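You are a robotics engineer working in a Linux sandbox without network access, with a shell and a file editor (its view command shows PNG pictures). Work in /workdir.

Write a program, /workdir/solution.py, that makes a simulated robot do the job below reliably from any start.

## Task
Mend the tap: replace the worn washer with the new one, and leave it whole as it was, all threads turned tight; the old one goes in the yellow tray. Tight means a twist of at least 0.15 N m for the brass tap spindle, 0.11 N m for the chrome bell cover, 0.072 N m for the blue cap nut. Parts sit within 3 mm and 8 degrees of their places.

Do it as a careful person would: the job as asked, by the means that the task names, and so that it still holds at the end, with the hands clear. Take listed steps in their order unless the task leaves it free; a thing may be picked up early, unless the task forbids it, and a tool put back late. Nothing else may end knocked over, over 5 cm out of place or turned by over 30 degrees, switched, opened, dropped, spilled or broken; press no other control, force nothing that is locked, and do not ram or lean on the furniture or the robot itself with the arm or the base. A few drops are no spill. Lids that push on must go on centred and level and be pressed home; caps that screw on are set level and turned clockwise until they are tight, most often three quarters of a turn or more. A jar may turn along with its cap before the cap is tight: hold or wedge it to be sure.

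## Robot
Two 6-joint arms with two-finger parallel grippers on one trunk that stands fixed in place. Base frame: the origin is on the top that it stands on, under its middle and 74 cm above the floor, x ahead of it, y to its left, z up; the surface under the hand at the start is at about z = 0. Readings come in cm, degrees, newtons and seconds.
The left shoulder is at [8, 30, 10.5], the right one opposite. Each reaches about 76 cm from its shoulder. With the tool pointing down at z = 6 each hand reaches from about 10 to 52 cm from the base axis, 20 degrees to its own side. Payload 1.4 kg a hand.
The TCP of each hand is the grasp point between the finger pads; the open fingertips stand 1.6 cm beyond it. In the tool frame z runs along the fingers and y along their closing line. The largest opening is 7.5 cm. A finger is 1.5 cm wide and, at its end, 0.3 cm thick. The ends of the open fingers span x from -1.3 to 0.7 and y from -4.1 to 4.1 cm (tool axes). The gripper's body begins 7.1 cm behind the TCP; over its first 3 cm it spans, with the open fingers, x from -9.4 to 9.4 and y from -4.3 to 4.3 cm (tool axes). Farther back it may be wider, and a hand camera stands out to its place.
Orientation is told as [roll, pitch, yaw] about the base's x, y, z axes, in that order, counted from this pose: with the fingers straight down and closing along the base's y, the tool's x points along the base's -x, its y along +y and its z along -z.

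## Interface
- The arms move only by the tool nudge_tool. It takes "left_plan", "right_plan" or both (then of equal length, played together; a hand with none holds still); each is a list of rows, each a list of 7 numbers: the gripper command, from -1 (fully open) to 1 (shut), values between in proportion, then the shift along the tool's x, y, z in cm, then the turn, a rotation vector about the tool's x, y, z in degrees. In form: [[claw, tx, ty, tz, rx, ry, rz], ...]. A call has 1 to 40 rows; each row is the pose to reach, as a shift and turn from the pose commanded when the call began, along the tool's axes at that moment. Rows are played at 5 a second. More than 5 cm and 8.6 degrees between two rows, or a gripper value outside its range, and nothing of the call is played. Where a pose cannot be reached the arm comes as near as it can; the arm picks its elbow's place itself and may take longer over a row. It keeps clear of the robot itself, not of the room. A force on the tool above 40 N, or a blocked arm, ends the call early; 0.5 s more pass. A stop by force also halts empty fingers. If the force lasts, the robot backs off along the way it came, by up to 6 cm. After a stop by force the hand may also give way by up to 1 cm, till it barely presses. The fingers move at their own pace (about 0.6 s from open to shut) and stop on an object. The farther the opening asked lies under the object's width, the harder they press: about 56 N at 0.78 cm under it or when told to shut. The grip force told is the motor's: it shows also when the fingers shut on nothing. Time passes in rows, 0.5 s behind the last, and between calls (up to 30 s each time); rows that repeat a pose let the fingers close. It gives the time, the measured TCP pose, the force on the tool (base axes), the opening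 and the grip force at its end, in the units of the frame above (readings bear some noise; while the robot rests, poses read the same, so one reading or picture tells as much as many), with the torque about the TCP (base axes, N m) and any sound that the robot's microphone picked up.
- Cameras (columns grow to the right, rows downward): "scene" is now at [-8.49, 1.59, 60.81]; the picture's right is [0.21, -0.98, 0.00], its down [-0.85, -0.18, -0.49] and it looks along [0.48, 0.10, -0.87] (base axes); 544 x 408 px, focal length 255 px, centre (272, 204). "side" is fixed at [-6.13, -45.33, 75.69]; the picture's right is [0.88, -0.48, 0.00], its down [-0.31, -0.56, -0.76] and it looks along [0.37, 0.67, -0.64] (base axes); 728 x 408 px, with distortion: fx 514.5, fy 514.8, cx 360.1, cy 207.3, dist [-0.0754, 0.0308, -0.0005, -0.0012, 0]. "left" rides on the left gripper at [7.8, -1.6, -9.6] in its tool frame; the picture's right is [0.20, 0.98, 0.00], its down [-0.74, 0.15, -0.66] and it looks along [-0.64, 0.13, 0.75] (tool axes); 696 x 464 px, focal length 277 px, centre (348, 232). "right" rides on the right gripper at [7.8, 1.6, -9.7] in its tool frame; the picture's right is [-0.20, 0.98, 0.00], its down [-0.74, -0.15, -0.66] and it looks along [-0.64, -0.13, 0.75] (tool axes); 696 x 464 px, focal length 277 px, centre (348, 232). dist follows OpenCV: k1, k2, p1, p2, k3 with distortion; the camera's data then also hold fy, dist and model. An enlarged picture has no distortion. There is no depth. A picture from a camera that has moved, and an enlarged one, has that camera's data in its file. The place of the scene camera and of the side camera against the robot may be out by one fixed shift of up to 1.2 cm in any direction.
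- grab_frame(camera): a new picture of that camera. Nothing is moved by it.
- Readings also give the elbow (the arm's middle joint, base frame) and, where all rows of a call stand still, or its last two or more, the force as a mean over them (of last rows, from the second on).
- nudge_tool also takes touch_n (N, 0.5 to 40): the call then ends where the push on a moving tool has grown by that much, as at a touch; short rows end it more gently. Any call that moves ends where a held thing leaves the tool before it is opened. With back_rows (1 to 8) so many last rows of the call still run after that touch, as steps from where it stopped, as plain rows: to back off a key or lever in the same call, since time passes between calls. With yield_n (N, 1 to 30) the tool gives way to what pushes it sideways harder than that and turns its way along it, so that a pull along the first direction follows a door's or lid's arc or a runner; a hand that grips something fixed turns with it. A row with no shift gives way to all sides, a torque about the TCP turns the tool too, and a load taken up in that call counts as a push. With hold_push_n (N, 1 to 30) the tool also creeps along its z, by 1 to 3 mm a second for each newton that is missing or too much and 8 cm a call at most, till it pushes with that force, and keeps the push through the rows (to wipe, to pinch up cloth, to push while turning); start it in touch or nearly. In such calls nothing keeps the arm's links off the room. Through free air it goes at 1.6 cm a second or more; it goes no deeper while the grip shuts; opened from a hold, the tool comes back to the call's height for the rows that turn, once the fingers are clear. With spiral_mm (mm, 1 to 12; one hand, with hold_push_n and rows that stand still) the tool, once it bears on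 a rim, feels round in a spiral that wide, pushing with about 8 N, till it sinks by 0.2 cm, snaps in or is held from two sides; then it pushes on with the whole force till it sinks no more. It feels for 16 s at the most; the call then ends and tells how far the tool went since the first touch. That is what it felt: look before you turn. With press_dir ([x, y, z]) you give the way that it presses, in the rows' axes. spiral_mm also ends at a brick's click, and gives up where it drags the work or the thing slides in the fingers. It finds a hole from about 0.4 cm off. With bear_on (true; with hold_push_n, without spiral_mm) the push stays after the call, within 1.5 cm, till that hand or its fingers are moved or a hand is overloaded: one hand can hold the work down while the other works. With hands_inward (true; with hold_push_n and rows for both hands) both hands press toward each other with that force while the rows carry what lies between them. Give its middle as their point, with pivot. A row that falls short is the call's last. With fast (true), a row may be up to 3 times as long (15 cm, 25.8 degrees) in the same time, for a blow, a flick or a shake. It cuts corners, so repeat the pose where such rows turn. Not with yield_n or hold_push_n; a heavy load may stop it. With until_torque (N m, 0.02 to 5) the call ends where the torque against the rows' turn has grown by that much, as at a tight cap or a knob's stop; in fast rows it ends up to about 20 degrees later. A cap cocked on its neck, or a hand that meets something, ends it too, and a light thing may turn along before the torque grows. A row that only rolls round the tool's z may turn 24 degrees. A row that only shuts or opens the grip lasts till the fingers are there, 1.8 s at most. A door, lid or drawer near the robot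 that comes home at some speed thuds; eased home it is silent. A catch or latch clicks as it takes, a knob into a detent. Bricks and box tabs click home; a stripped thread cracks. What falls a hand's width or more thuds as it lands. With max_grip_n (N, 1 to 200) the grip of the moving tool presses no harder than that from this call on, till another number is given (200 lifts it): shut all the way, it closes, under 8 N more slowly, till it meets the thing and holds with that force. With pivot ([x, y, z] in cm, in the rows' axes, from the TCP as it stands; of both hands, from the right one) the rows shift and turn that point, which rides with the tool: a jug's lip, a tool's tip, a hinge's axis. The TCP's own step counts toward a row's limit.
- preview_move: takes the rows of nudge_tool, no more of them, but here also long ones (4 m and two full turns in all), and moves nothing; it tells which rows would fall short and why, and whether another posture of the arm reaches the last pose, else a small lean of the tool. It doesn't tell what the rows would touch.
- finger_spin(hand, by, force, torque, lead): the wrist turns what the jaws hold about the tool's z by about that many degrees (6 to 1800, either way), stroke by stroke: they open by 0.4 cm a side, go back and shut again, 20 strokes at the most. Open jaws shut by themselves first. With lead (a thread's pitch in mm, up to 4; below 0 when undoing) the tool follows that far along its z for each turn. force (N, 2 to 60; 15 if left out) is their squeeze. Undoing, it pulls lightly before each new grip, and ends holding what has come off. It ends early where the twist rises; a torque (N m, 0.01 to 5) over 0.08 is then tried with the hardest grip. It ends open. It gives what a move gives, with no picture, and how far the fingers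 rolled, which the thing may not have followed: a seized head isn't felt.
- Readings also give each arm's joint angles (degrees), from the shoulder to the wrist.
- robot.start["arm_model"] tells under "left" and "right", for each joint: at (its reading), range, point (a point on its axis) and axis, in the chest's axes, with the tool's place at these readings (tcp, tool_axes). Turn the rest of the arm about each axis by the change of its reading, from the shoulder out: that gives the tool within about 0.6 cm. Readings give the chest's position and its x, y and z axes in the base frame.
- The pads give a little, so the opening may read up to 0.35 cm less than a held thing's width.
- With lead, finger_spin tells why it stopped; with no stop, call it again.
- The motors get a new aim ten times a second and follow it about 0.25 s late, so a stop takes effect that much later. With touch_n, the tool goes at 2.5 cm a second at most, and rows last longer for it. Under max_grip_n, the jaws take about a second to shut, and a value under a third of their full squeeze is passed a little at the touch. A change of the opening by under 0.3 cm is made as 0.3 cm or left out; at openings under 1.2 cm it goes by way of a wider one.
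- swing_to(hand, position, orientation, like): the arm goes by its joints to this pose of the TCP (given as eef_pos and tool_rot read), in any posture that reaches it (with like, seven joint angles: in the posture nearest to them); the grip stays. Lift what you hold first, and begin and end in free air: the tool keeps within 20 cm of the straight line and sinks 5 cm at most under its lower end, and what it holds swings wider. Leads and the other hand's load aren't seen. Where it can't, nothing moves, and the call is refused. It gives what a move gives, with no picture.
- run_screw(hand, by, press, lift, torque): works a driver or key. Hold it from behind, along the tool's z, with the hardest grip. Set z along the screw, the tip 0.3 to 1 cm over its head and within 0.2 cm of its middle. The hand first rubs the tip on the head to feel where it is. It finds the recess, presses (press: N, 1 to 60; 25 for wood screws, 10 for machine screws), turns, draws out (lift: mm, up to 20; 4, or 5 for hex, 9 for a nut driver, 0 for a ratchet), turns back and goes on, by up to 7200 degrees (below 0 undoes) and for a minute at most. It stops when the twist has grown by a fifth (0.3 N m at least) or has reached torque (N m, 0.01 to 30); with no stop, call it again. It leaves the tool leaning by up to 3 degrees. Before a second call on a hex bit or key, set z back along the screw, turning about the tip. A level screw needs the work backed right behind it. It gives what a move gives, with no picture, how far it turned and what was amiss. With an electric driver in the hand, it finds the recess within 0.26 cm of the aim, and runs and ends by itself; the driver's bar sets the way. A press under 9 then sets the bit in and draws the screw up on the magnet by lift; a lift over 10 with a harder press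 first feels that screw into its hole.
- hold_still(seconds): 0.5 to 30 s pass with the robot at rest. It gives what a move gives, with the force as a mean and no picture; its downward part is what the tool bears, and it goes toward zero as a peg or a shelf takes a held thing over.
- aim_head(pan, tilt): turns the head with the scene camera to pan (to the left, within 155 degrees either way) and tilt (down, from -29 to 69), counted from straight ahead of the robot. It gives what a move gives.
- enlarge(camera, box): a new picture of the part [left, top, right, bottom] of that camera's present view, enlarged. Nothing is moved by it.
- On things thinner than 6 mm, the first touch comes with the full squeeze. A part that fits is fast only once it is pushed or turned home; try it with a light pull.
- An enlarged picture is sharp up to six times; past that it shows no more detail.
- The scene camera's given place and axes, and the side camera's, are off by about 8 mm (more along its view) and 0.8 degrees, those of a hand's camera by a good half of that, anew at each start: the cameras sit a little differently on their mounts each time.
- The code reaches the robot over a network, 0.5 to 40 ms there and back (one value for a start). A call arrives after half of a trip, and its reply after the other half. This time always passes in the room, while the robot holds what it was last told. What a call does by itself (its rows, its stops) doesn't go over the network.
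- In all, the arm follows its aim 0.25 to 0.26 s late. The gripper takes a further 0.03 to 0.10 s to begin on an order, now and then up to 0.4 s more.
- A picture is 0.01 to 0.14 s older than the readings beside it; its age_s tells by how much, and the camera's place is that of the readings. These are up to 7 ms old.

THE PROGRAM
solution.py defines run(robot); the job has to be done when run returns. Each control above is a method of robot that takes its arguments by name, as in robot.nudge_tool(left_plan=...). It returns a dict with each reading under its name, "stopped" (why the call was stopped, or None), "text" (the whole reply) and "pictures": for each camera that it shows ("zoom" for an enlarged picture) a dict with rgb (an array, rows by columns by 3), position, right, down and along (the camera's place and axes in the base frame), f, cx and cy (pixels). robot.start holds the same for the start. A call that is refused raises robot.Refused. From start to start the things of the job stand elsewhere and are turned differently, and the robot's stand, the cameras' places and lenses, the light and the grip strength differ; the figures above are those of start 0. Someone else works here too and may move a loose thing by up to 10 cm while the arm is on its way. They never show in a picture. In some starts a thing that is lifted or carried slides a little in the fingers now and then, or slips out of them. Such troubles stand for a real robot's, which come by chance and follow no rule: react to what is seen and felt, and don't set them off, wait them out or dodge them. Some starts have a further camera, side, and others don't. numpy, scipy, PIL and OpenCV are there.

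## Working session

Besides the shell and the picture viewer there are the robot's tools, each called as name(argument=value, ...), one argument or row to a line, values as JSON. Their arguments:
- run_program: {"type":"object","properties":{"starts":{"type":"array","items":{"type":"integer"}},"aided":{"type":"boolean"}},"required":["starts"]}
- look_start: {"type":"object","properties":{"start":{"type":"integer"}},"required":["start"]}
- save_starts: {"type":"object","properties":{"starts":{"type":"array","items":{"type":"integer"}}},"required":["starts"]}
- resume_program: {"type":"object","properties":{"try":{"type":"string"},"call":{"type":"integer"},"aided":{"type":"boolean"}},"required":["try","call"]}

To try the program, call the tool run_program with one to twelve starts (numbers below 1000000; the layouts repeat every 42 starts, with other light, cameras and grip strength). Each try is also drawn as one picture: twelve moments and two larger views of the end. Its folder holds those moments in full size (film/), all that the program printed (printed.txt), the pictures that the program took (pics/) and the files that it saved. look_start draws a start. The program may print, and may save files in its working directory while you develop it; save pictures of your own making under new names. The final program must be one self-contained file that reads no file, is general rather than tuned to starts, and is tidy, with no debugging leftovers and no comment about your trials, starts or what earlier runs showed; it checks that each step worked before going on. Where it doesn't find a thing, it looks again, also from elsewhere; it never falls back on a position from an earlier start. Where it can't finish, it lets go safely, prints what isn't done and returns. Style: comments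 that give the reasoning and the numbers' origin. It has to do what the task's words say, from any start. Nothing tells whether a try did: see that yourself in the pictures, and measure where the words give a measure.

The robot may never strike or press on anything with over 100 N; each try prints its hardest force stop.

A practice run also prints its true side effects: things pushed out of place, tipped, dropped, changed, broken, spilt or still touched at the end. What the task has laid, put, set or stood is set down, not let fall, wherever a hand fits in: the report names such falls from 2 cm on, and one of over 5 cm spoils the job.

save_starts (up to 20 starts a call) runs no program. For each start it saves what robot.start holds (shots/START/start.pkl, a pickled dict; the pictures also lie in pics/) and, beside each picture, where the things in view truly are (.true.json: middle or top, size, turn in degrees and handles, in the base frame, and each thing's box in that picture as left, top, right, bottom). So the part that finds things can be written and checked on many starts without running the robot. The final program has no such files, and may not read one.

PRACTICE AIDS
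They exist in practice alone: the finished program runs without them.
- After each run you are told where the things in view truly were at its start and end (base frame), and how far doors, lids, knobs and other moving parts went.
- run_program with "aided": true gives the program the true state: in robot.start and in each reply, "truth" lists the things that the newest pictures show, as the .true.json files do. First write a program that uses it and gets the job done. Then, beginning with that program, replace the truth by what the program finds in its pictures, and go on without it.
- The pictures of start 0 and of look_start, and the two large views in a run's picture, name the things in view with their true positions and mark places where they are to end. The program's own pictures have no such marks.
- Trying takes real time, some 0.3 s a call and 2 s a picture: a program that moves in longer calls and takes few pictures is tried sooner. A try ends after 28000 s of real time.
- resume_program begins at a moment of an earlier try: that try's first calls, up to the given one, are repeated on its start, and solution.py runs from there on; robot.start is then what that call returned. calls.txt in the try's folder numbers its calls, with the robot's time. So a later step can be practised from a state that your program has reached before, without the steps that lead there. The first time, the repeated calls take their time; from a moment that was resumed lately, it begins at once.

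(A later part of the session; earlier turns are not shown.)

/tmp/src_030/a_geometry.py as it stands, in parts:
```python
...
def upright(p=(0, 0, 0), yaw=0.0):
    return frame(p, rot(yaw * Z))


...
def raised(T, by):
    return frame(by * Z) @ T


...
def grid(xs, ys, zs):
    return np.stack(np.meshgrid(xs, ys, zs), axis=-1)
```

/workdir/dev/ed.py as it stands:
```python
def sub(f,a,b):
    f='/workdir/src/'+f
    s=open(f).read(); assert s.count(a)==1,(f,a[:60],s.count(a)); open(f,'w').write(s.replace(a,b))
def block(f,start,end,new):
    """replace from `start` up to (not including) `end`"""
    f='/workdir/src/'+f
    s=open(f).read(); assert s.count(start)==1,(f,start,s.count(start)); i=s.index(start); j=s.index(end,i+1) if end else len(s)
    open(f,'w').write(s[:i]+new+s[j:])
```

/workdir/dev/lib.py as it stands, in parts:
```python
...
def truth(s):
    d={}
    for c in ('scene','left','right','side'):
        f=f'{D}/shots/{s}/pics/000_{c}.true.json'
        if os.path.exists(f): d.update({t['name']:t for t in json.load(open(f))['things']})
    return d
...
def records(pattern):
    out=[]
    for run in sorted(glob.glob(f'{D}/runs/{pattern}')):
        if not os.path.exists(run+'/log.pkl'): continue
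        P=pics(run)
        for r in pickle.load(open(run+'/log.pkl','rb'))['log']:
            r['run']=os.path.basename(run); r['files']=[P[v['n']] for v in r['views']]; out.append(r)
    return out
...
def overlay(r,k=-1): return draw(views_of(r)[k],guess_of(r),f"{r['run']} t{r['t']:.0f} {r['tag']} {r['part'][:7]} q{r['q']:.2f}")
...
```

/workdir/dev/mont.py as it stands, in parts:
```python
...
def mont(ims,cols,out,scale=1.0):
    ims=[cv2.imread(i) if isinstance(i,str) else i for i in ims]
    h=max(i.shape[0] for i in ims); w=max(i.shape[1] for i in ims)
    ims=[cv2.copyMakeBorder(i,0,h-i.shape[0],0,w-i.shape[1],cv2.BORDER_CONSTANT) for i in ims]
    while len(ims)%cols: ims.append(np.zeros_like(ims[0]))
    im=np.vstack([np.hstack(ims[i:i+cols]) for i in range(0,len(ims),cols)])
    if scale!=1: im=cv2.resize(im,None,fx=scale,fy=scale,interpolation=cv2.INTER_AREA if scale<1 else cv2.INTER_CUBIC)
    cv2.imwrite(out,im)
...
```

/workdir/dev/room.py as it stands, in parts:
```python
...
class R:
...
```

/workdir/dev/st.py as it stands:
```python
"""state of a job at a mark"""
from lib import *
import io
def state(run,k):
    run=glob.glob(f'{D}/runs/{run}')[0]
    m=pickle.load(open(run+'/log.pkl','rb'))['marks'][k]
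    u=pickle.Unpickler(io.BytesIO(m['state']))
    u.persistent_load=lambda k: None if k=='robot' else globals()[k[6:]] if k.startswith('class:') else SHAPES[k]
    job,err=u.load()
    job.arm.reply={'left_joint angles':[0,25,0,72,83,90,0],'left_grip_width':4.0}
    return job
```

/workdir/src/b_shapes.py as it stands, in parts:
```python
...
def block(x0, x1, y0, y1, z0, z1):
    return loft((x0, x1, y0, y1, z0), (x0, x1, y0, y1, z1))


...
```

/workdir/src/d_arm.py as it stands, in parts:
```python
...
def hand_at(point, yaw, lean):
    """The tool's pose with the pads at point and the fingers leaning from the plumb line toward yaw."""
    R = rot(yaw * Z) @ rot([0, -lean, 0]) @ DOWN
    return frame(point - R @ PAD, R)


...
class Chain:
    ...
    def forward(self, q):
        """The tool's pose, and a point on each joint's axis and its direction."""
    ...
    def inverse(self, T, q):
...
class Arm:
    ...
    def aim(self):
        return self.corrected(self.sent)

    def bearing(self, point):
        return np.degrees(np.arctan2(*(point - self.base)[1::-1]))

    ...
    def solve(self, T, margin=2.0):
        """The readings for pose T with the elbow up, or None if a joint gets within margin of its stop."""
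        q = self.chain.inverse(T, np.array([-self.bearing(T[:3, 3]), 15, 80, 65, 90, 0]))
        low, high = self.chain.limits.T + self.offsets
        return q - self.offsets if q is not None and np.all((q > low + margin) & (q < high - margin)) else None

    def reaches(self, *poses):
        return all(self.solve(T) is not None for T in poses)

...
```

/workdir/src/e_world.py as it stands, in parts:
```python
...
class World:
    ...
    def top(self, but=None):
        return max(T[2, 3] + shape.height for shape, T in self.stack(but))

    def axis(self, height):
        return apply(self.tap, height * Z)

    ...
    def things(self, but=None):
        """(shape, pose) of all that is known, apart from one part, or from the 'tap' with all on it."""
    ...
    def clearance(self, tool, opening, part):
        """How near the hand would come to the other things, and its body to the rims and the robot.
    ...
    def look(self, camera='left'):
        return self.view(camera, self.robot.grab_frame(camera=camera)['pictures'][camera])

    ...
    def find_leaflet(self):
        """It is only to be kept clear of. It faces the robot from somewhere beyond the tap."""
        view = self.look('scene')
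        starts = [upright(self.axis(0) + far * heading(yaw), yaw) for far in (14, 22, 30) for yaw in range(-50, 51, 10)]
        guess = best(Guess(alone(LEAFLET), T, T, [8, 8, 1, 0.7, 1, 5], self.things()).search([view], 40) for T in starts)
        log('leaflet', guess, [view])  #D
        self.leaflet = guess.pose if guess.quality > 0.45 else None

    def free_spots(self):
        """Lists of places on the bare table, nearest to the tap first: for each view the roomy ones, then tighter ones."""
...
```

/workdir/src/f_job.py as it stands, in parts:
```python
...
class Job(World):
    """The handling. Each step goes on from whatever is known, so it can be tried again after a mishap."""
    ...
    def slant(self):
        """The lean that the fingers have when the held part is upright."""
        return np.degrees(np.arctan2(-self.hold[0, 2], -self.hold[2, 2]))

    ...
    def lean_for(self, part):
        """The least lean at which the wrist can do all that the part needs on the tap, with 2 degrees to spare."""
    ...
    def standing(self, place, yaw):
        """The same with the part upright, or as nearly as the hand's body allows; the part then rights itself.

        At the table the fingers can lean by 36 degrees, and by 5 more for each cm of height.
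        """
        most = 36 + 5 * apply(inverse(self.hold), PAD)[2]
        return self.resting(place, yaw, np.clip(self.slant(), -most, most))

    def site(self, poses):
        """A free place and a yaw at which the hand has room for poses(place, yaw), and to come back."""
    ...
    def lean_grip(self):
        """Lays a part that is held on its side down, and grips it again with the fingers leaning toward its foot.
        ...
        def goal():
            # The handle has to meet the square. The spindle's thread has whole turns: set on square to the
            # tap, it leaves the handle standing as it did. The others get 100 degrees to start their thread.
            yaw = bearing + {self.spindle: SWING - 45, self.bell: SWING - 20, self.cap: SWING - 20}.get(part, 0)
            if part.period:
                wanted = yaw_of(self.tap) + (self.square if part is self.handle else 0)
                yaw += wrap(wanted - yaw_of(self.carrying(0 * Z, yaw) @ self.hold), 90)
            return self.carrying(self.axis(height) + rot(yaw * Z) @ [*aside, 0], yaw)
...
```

```bash
cd /workdir
sed -n '/DROPPED spindle/,$p' runs/034_start0/out.txt | grep -v "suspects\| find \|CHECK" | cut -c1-330; echo; grep "SHORT\|site\|not seen\|STOP.*left the" runs/034_start2/out.txt | cut -c1-330; echo; sed -n '/DROPPED handle/,$p' runs/034_start6/out.txt | grep -v "suspects" | awk '!/ find / || $5>0.5' | cut -c1-170
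```

```text
 540.4 DROPPED spindle 9 11 [34.42 21.89 10.81]
 540.4 MARK 11 mishap injected drop
 544.8 tap  q 0.7 [ 0.02  0.04 -0.01  0.02 -0.14 -0.04]
 544.8 on tap spindle q 0.1 [ 0.05 -0.02  0.05  0.04 -0.6   1.94]
 544.8    TRUE spindle ([32.6, 16.0, 2.2], 102, 81.0)
 555.3 loose spindle q 0.7 [ 0.02 -0.    0.01  0.07 -0.05 11.9 ]
 563.6 closed spindle 1.06
 564.8 site spindle [13.54 10.05  0.  ] 118
 574.2 slid? 0.41 0.47 [-0.25  0.02  0.07  0.11 -0.3   1.41]
 574.2 held spindle q 0.41 [-0.11 -0.01 -0.    0.13 -0.31  1.48]
 575.7 MARK 12 mishap the hand did not get to its place
 577.0 pull 0.08
 581.1 MARK 13 mishap the hand did not get to its place
 584.0    TRUE spindle ([19.2, 14.8, 0.9], 100, 38.0)
 592.1 loose spindle q 0.61 [ 0.01  0.02 -0.04  1.61 -0.01 11.45]
 600.1 closed spindle 1.06
 674.6 GAVE UP there is no room for the spindle
 686.9 pull 0.61
 688.2 site spindle [19.94 -4.35  0.  ] 0
 697.0 landed [-0.14 -0.16 -0.13 -0.68 -0.28 -0.06] [ 0.02  0.06  0.96 -0.09 -0.04 -0.1 ]
 705.7 cpu 132.25

 155.3 site cap nut [37.89 -1.77  0.  ] 0
 177.1 site cap nut [15.58 46.28  0.  ] 0
 213.3 site handle [37.85 -1.82  0.  ] 0
 307.6 site bell cover [25.12 -1.69  0.  ] 0
 412.6 site spindle [18.7  4.7  0. ] 0
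 451.8 site spindle [17.11 14.3   0.  ] -118
 962.1 STOP stopped in row 4 (left hand): the held thing left the tool; the commanded pose is now the measured one
 968.1 MARK 17 mishap the cap nut is not seen on the tap
 995.8 site cap nut [25.07 -1.81  0.  ] 0
1012.5 site cap nut [ 10.67 -13.01   0.  ] 118

 180.3 DROPPED handle 6 13 [17.18  9.11 16.03]
 180.3 MARK 3 mishap injected drop
 182.7 find handle q 0.54 [ 0.2   0.25  0.   -0.01  0.    1.32]
 194.7 find handle q 0.64 [ 0.23  0.42  0.01  0.   -0.01  0.95]
 194.7    TRUE handle ([21.1, 11.1, 1.3], 23, -95.0)
 194.7    CHECK handle err [ 0.12 -0.03 -0.87] true [-1.81 -9.18  1.3 ] tilt 0.01 23 at [21.1, 11.1, 1.3] yaw 82.03 1.0
 202.4 loose handle q 0.31 [-0.03  0.03 -0.02 -0.01  0.01 -0.08]
 202.4 loose handle q 0.35 [ 0.   -0.   -0.   -0.    0.01  0.03]
 202.4 MARK 4 mishap the handle is not where it was
 212.1 tap  q 0.79 [ 0.05  0.06 -0.   -0.55  0.24 -0.  ]
 212.1 on tap handle q 0.23 [-0.09  0.   -0.09  0.04  1.71 -0.92]
 212.1 find handle q 0.69 [ 0.01  0.29  0.    0.01 -0.01  0.9 ]
 212.1    TRUE handle ([21.1, 11.1, 1.3], 23, -95.0)
 212.1    CHECK handle err [ 0.08 -0.01 -0.86] true [-1.82 -9.18  1.3 ] tilt 0.01 23 at [21.1, 11.1, 1.3] yaw 81.99 1.0
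 222.1 loose handle q 0.31 [-0.   -0.01 -0.03  0.   -0.    0.02]
 222.1 loose handle q 0.31 [ 0.01 -0.02  0.01  0.   -0.01 -0.9 ]
 222.1 MARK 5 mishap the handle is not where it was
 233.1 tap  q 0.75 [ 0.04  0.07 -0.01 -0.58  0.22  0.05]
 233.1 on tap handle q 0.2 [-0.02  0.01 -0.03 -1.74 -0.63  1.3 ]
 233.1 find handle q 0.65 [-0.19  0.3  -0.    0.   -0.01  0.79]
 246.5 find handle q 0.69 [-0.19  0.31 -0.    0.   -0.01  0.68]
 271.6 find handle q 0.72 [ 0.    0.28  0.    0.01 -0.01  0.79]
 284.8 find handle q 0.7 [-0.19  0.3  -0.    0.   -0.01  0.58]
 298.3 find handle q 0.59 [ 0.7   0.32  0.02  0.01 -0.01 -1.65]
 298.3    TRUE handle ([21.1, 11.1, 1.3], 23, -95.0)
 298.3 GAVE UP the handle is nowhere to be seen
 315.0 cpu 93.08
```

```bash
cd /workdir; sed -n '/ 451.8 site/,/ 520/p' runs/034_start2/out.txt | grep -v "suspects\| find \|CHECK" | head -14 | cut -c1-200; sed -n '/ 95[0-9]\./,/ 1000/p' runs/034_start2/out.txt | grep -v "suspects\| find " | head -16 | cut -c1-170; awk '$2>563 && $2<585' runs/034_start0/calls.txt | tr '\n' ';'; cd dev; python3 - <<'E'
from st import *
ims=[]
for run,k in (('034_start0',12),('034_start0',13)):
    job=state(run,k); arm=job.arm; print(); print(arm.aim()[:3,3],arm.solve(arm.aim()),'goal',job.goal[:3,3],arm.solve(job.goal), job.held and job.slant(), job.clearance(arm.aim(),2,job.spindle))
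for run,t in (('034_start0',574.2),):
    r=[r for r in records(run) if r['tag']=='held' and abs(r['t']-t)<0.2][0]; ims+=[overlay(r,0),overlay(r,1)]
r=[r for r in records('034_start0') if r['tag']=='suspects' and r['t']>580][0]; ims.append(cv2.imread(r['files'][0]+'.png'))
r=[r for r in records('034_start2') if r['tag']=='held' and r['t']>452][0]; ims+=[overlay(r,0),overlay(r,1)]
r=[r for r in records('034_start6') if r['tag']=='loose' and r['t']>200][0]; ims+=[overlay(r,1)]
mont([cv2.resize(i,(600,420)) for i in ims],3,D+'/v/a.png',1)
E
```

```text
 451.8 site spindle [17.11 14.3   0.  ] -118
 458.7 slid? 0.65 0.63 [ 0.12 -0.03 -0.2  -0.1  -0.54  0.49]
 458.7 held spindle q 0.65 [ 0.11 -0.04 -0.17  0.07 -0.3  -0.24]
 463.8 landed [ 0.3   0.04  0.22  0.87 -1.99 -0.59] [ 0.44 -0.17  1.23  0.76 -3.22 -0.83]
 464.7 stood 3.01 -38.51
 467.6 loose spindle q 0.78 [-0.   -0.   -0.05  0.09  0.23  0.01]
 467.6 MARK 9 put the worn washer in the yellow tray 
 474.7 tap  q 0.64 [ 0.    0.    0.09 -0.52 -0.12  0.1 ]
 474.7 on tap worn washer q 0.76 [-0.   -0.    0.04  0.01 -0.01  0.  ]
 482.0 closed worn washer 0.59
 484.1 held worn washer q 0.75 [ 0.09  0.01 -0.07  0.05  0.18 -0.  ]
 484.1 hold [-0.02 -0.04  0.1 ] 23.65 24
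 488.0 tray [(np.float32(0.8575115), array([ 0. , -0.4,  0. ])), (np.float32(0.09612069), array([-13.6,   7.6,   0. ]))]
 490.1 held worn washer q 0.78 [ 0.23  0.04 -0.13 -0.02  0.86 -0.  ]
 955.6 TRY thread cap nut (-0.1, 0.12) 14.46 14.47
 957.6 pull 0.04
 958.5 SOUND thud 962.1
 962.1 STOP stopped in row 4 (left hand): the held thing left the tool; the commanded pose is now the measured one
 964.0 MARK 16 mishap stopped in row 4 (left hand): the held thing left the tool; the commanded pose is now the measured one
 968.1 tap  q 0.58 [-0.03 -0.15 -0.01 -0.2   0.08 -0.61]
 968.1 on tap cap nut q 0.0 [0. 0. 0. 0. 0. 0.]
 968.1 MARK 17 mishap the cap nut is not seen on the tap
 973.0 tap  q 0.66 [ 0.03  0.03 -0.01 -0.22  0.08  0.01]
 973.0 on tap cap nut q 0.0 [0. 0. 0. 0. 0. 0.]
 973.0    TRUE cap nut ([26.9, 7.4, 2.4], 90, 18.0)
 973.0    CHECK cap nut err [0.01 0.1  0.04] true [ 0.   -5.94  2.4 ] tilt 89.78 90 at [26.9, 7.4, 2.4] yaw -149.76 113.0
 979.0 loose cap nut q 0.91 [-0.02 -0.01 -0.02 -0.   -0.02 -1.95]
 983.2 loose cap nut q 0.86 [ 0.03  0.02  0.02  0.    0.84 -0.16]
 987.4 loose cap nut q 0.84 [ 0.   -0.    0.02 -0.   -0.11  9.92]
 994.6 closed cap nut 1.89
374 563.6 s nudge_tool;375 564.8 s nudge_tool;376 564.8 s grab_frame;377 564.8 s enlarge;378 574.2 s nudge_tool;379 574.2 s grab_frame;380 574.2 s enlarge;381 575.7 s nudge_tool;382 577.0 s nudge_tool;383 578.0 s nudge_tool;384 579.1 s nudge_tool;385 581.1 s nudge_tool;386 582.6 s nudge_tool;387 584.0 s nudge_tool;388 584.0 s grab_frame;389 584.0 s enlarge;390 584.5 s enlarge;
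[14.42 10.79  8.44] [ 19.32   8.56 137.97  66.82  37.54  47.78] goal [14.21 10.81  6.88] [ 19.28  12.56 139.51  63.05  36.84  47.1 ] -63.58822119415856 3.706334146935699

[14.41 10.94 14.74] [ 18.43  -3.73 132.13  80.12  36.26  45.05] goal [14.42 10.79 17.48] None None 5.082215956355796
```

View /workdir/v/a.png

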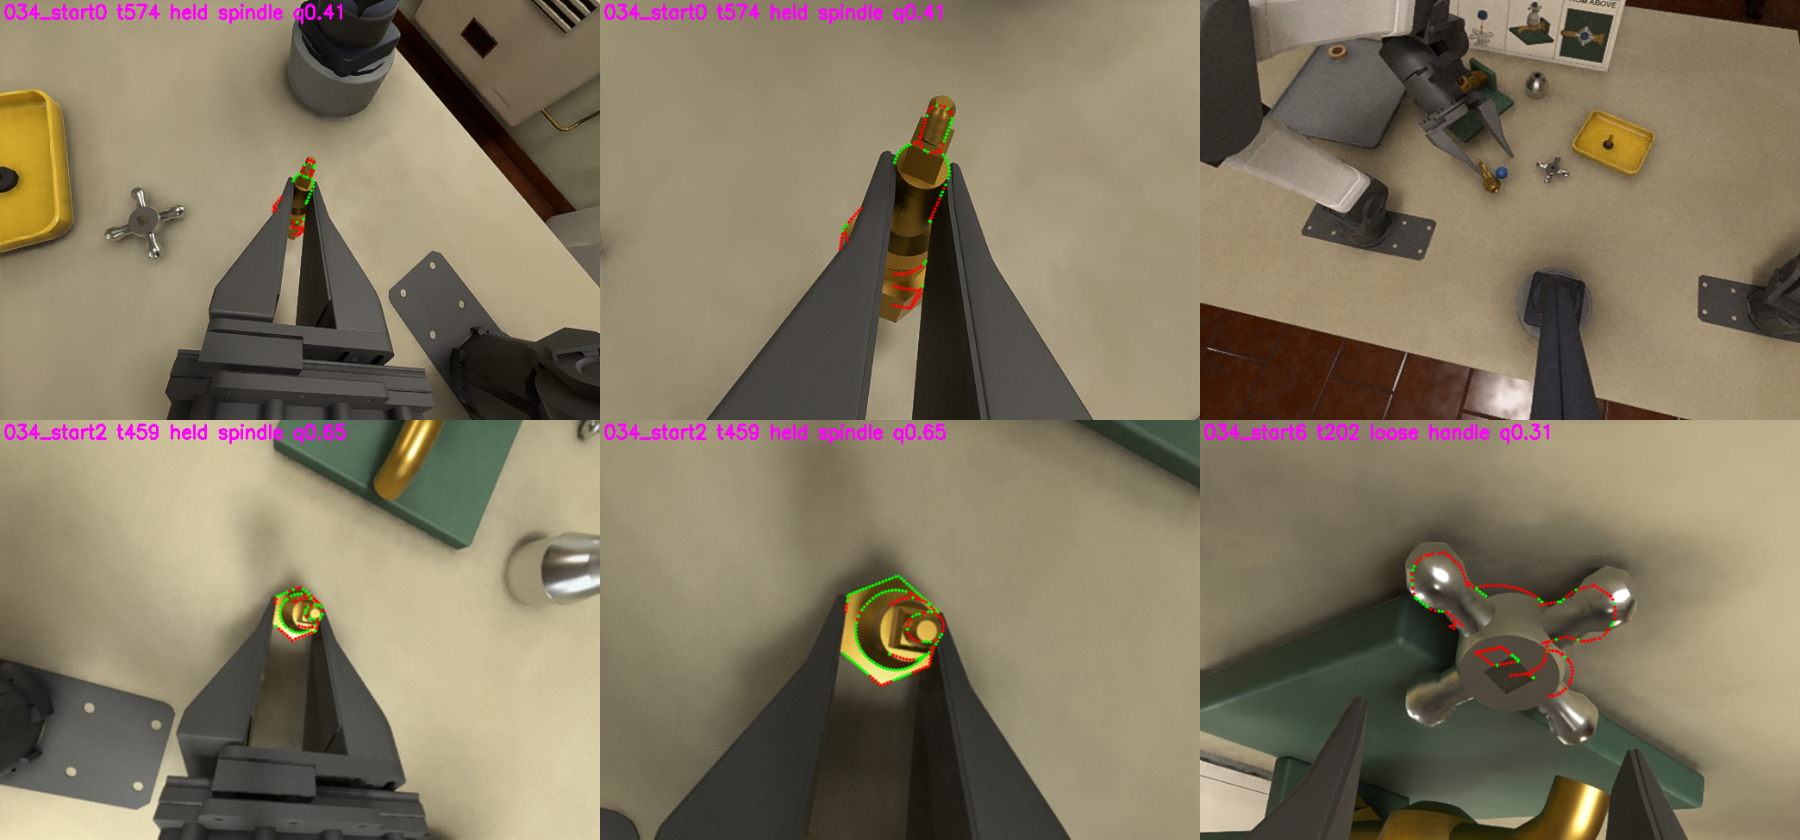

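```bash
cd /workdir; sed -n '/DROPPED spindle/,/ 451.8 site/p' runs/034_start2/out.txt | grep -v "suspects\| find " | cut -c1-200; awk '$1>925 && $1<962' runs/034_start2/out.txt | grep "TRY\|pull\|align\|hold\|closed" | cut -c1-120; cd dev; python3 - <<'E'
from st import *
for run,k in (('034_start0',12),('034_start0',13),('034_start2',8),('034_start2',9)):
    job=state(run,k); arm=job.arm; T=arm.aim(); q=arm.solve(T,-5); _,pts,_=arm.chain.forward(q+arm.offsets)
    print(run,k,'aim',T[:3,3],q,'\n   goal',job.goal[:3,3],arm.solve(job.goal,-20),'tap',job.axis(job.top()),'\n   joints 4,5,6',pts[3:].round(1).tolist())
E
```

```text
 414.5 DROPPED spindle 3 11 [25.42  7.78 11.06]
 414.5 MARK 6 mishap injected drop
 419.0 tap  q 0.72 [-0.01  0.07 -0.   -0.43 -0.1   0.01]
 419.0 on tap spindle q 0.11 [ 0.01  0.05 -0.01 -0.83  0.95 -0.19]
 419.0    TRUE spindle ([27.7, 8.9, 5.2], 0, -56.0)
 419.0    CHECK spindle err [ 0.16 -0.05 -0.04] true [-0.75 -4.3   5.2 ] tilt 0.11 0 at [27.7, 8.9, 5.2] yaw 96.71 39.0
 427.3 loose spindle q 0.72 [-0.05  0.01 -0.11  0.14  0.07 -0.55]
 430.0 MARK 7 mishap the hand did not get to its place
 432.9 MARK 8 mishap the hand did not get to its place
 439.8 loose spindle q 0.72 [-0.06  0.05 -0.22  0.15 -0.18 11.95]
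 443.0 loose spindle q 0.81 [-0.   -0.   -0.07 -0.   -0.04 11.88]
 450.6 closed spindle 2.37
 451.8 site spindle [17.11 14.3   0.  ] -118
 925.3 align cap nut 14.34 [0.21 0.08]
 929.3 align cap nut 14.34 [0.04 0.03]
 935.0 TRY thread cap nut (0.26, 0) 14.37 14.38
 936.7 pull 0.65
 942.8 align cap nut 14.34 [0.14 0.01]
 946.8 align cap nut 14.34 [0.11 0.01]
 955.6 TRY thread cap nut (-0.1, 0.12) 14.46 14.47
 957.6 pull 0.04
034_start0 12 aim [14.42 10.79  8.44] [ 19.32   8.56 137.97  66.82  37.54  47.78] 
   goal [14.21 10.81  6.88] [ 19.28  12.56 139.51  63.05  36.84  47.1 ] tap [34.32 22.85  9.  ] 
   joints 4,5,6 [[29.0, 21.9, 19.4], [28.5, 22.1, 11.1], [23.3, 20.9, 11.4]]
034_start0 13 aim [14.41 10.94 14.74] [ 18.43  -3.73 132.13  80.12  36.26  45.05] 
   goal [14.42 10.79 17.48] [ 19.32  -3.01 126.02  90.33  37.54  47.78] tap [34.32 22.85  9.  ] 
   joints 4,5,6 [[27.9, 22.7, 26.3], [28.1, 22.6, 17.9], [23.0, 21.3, 17.8]]
034_start2 8 aim [27.97  8.16 15.4 ] [ 54.16  13.89  83.11  81.4  100.72 -28.62] 
   goal [27.92  8.18 18.04] [ 54.29  27.18  61.52 102.38 100.77 -28.98] tap [31.5  11.17  8.96] 
   joints 4,5,6 [[25.7, 2.8, 38.9], [28.2, -0.6, 31.7], [26.4, 2.9, 28.1]]
034_start2 9 aim [16.65 14.25 10.73] [101.05 -13.51 136.91  71.8  129.63 -63.36] 
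   goal [16.36 14.2   3.54] [100.64  -5.17 147.24  51.55 127.58 -63.8 ] tap [31.5  11.17  8.96] 
   joints 4,5,6 [[2.2, 10.6, 27.6], [1.9, 8.7, 19.5], [4.9, 12.8, 17.8]]
```

```bash
cd /workdir; ls runs/034_start0/map_* | tail -8; python3 - <<'E'
import cv2,glob,numpy as np
f=sorted(glob.glob('/workdir/runs/034_start0/map_*'),key=lambda s:int(s.split('_')[-1][:-4]))
ims=[cv2.imread(x) for x in (f[-7],f[-2])]
ims=[np.hstack([i[:,:200].transpose(1,0,2)[::-1,::-1],i[:,200:].transpose(1,0,2)[::-1,::-1]]) for i in ims]
cv2.imwrite('/workdir/v/a.png',cv2.resize(np.hstack(ims),None,fx=2,fy=2))
E
```

```text
runs/034_start0/map_spots_565.png
runs/034_start0/map_spots_601.png
runs/034_start0/map_spots_614.png
runs/034_start0/map_spots_629.png
runs/034_start0/map_spots_643.png
runs/034_start0/map_spots_658.png
runs/034_start0/map_spots_675.png
runs/034_start0/map_spots_688.png
```

View /workdir/v/a.png

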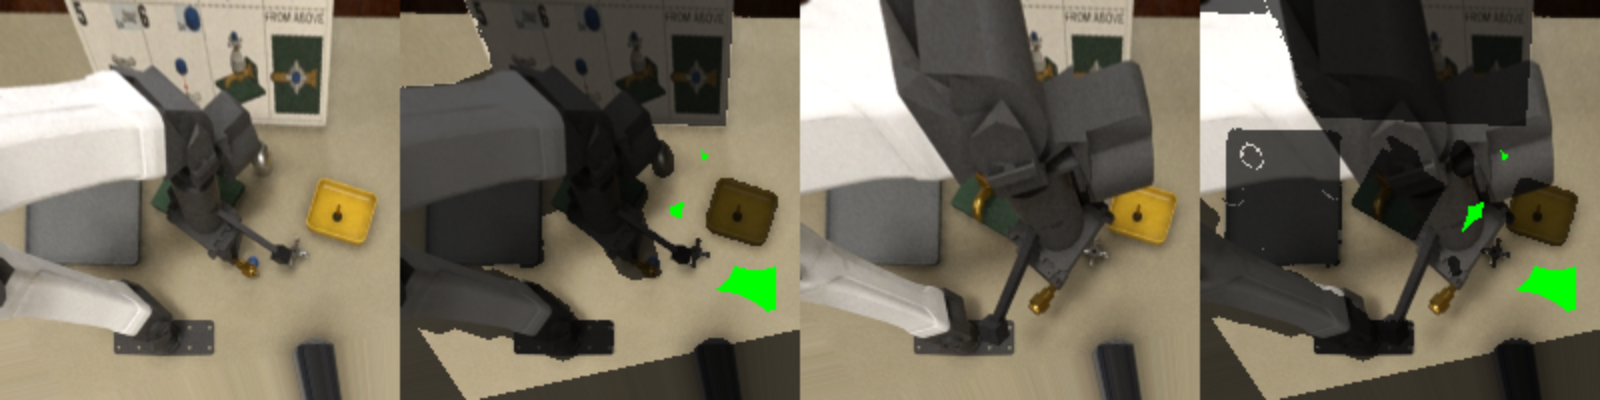

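```bash
cd /workdir; python3 - <<'E'
import sys; sys.path.insert(0,'dev')
from ed import *
block('b_shapes.py',"# The gripper's plate, its motor",None,'''# The gripper's plate, its motor, the wrist, and the camera on its bracket, for keeping clear of things.
BODY = np.vstack([grid(np.linspace(x0, x1, 11), np.linspace(y0, y1, 7), zs).reshape(-1, 3) for x0, x1, y0, y1, zs in (
    (-6, 1, -4.6, 4.6, [-5.2]), (-9.5, 4, -4.6, 4.6, [-7, -9]), (-3.5, 3.5, -3.5, 3.5, [-12]),
    (-6, 6, -6, 6, [-16, -21]), (4, 9.5, -3.5, 1, [-7.8, -11]))])
''')
E
cat > dev/room3.py <<'E'
from room import *
def one(k):
    r=R(k); job=Job(r); t=truth(k); h=t['tap in its holder']; arm=job.arm
    job.tap=upright([*t['blue cap nut']['centre'][:2],0],h['yaw'])
    job.find_leaflet(); v=job.look('scene'); job.overviews=lambda *a: [v]
    job.new.pose=upright([*t['new washer']['centre'][:2],0.5])
    def hold(p,h,lean): job.held=p; job.hold=inverse(hand_at(h*Z,0,lean))
    for p in job.parts[:4]:
        hold(p,p.grip,job.lean_for(p)); pl,s=job.site(lambda pl,y:[job.standing(pl,y)]); p.on_tap=None; p.pose=upright(pl)
    out=[k]
    for p,slant in ((job.spindle,-59),(job.new,-62),(job.cap,-50)):
        keep,p.pose=p.pose,None; hold(p,p.waist,slant); top=[-9,-9]
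        for tier,places in enumerate(job.free_spots()):
            for pl in places[::2]:
                for turn in (60,-60,75,-75,90,-90,104,-104,118,-118,130,-130):
                    T=job.standing(pl,arm.bearing(pl)+turn); c=job.clearance(T,p.opening,p)
                    if c>top[tier] and arm.reaches(T,raised(T,3)): top[tier]=c
                if top[tier]>1.8: break
            if top[tier]>1.8: break
        p.pose=keep; out.append(f'{p.name[:4]} {top[0]:.1f} {top[1]:.1f}')
    return out
if __name__=='__main__':
    for l in Pool(2).imap(one,range(42)): print(*l,flush=True)
E
cd dev; OMP_NUM_THREADS=1 timeout 570 python3 room3.py > /tmp/room3.txt; wc -l /tmp/room3.txt; awk '($3<1.8&&$4<1.8)||($6<1.8&&$7<1.8)||($9<1.8&&$10<1.8)' /tmp/room3.txt
```

```text
42 /tmp/room3.txt
8 spin 0.2 2.3 new  0.1 1.6 cap  0.2 1.5
24 spin 0.4 2.1 new  0.6 1.2 cap  1.7 2.5
27 spin 2.1 -9.0 new  0.2 1.0 cap  0.2 1.5
```

```bash
cd /workdir && ls && wc -l src/*.py
```

```text
dev
pics
runs
shots
solution.py
src
start0
v
  125 src/a_geometry.py
  154 src/b_shapes.py
  266 src/c_vision.py
  178 src/d_arm.py
  382 src/e_world.py
  527 src/f_job.py
   94 src/z_debug.py
 1726 total
```

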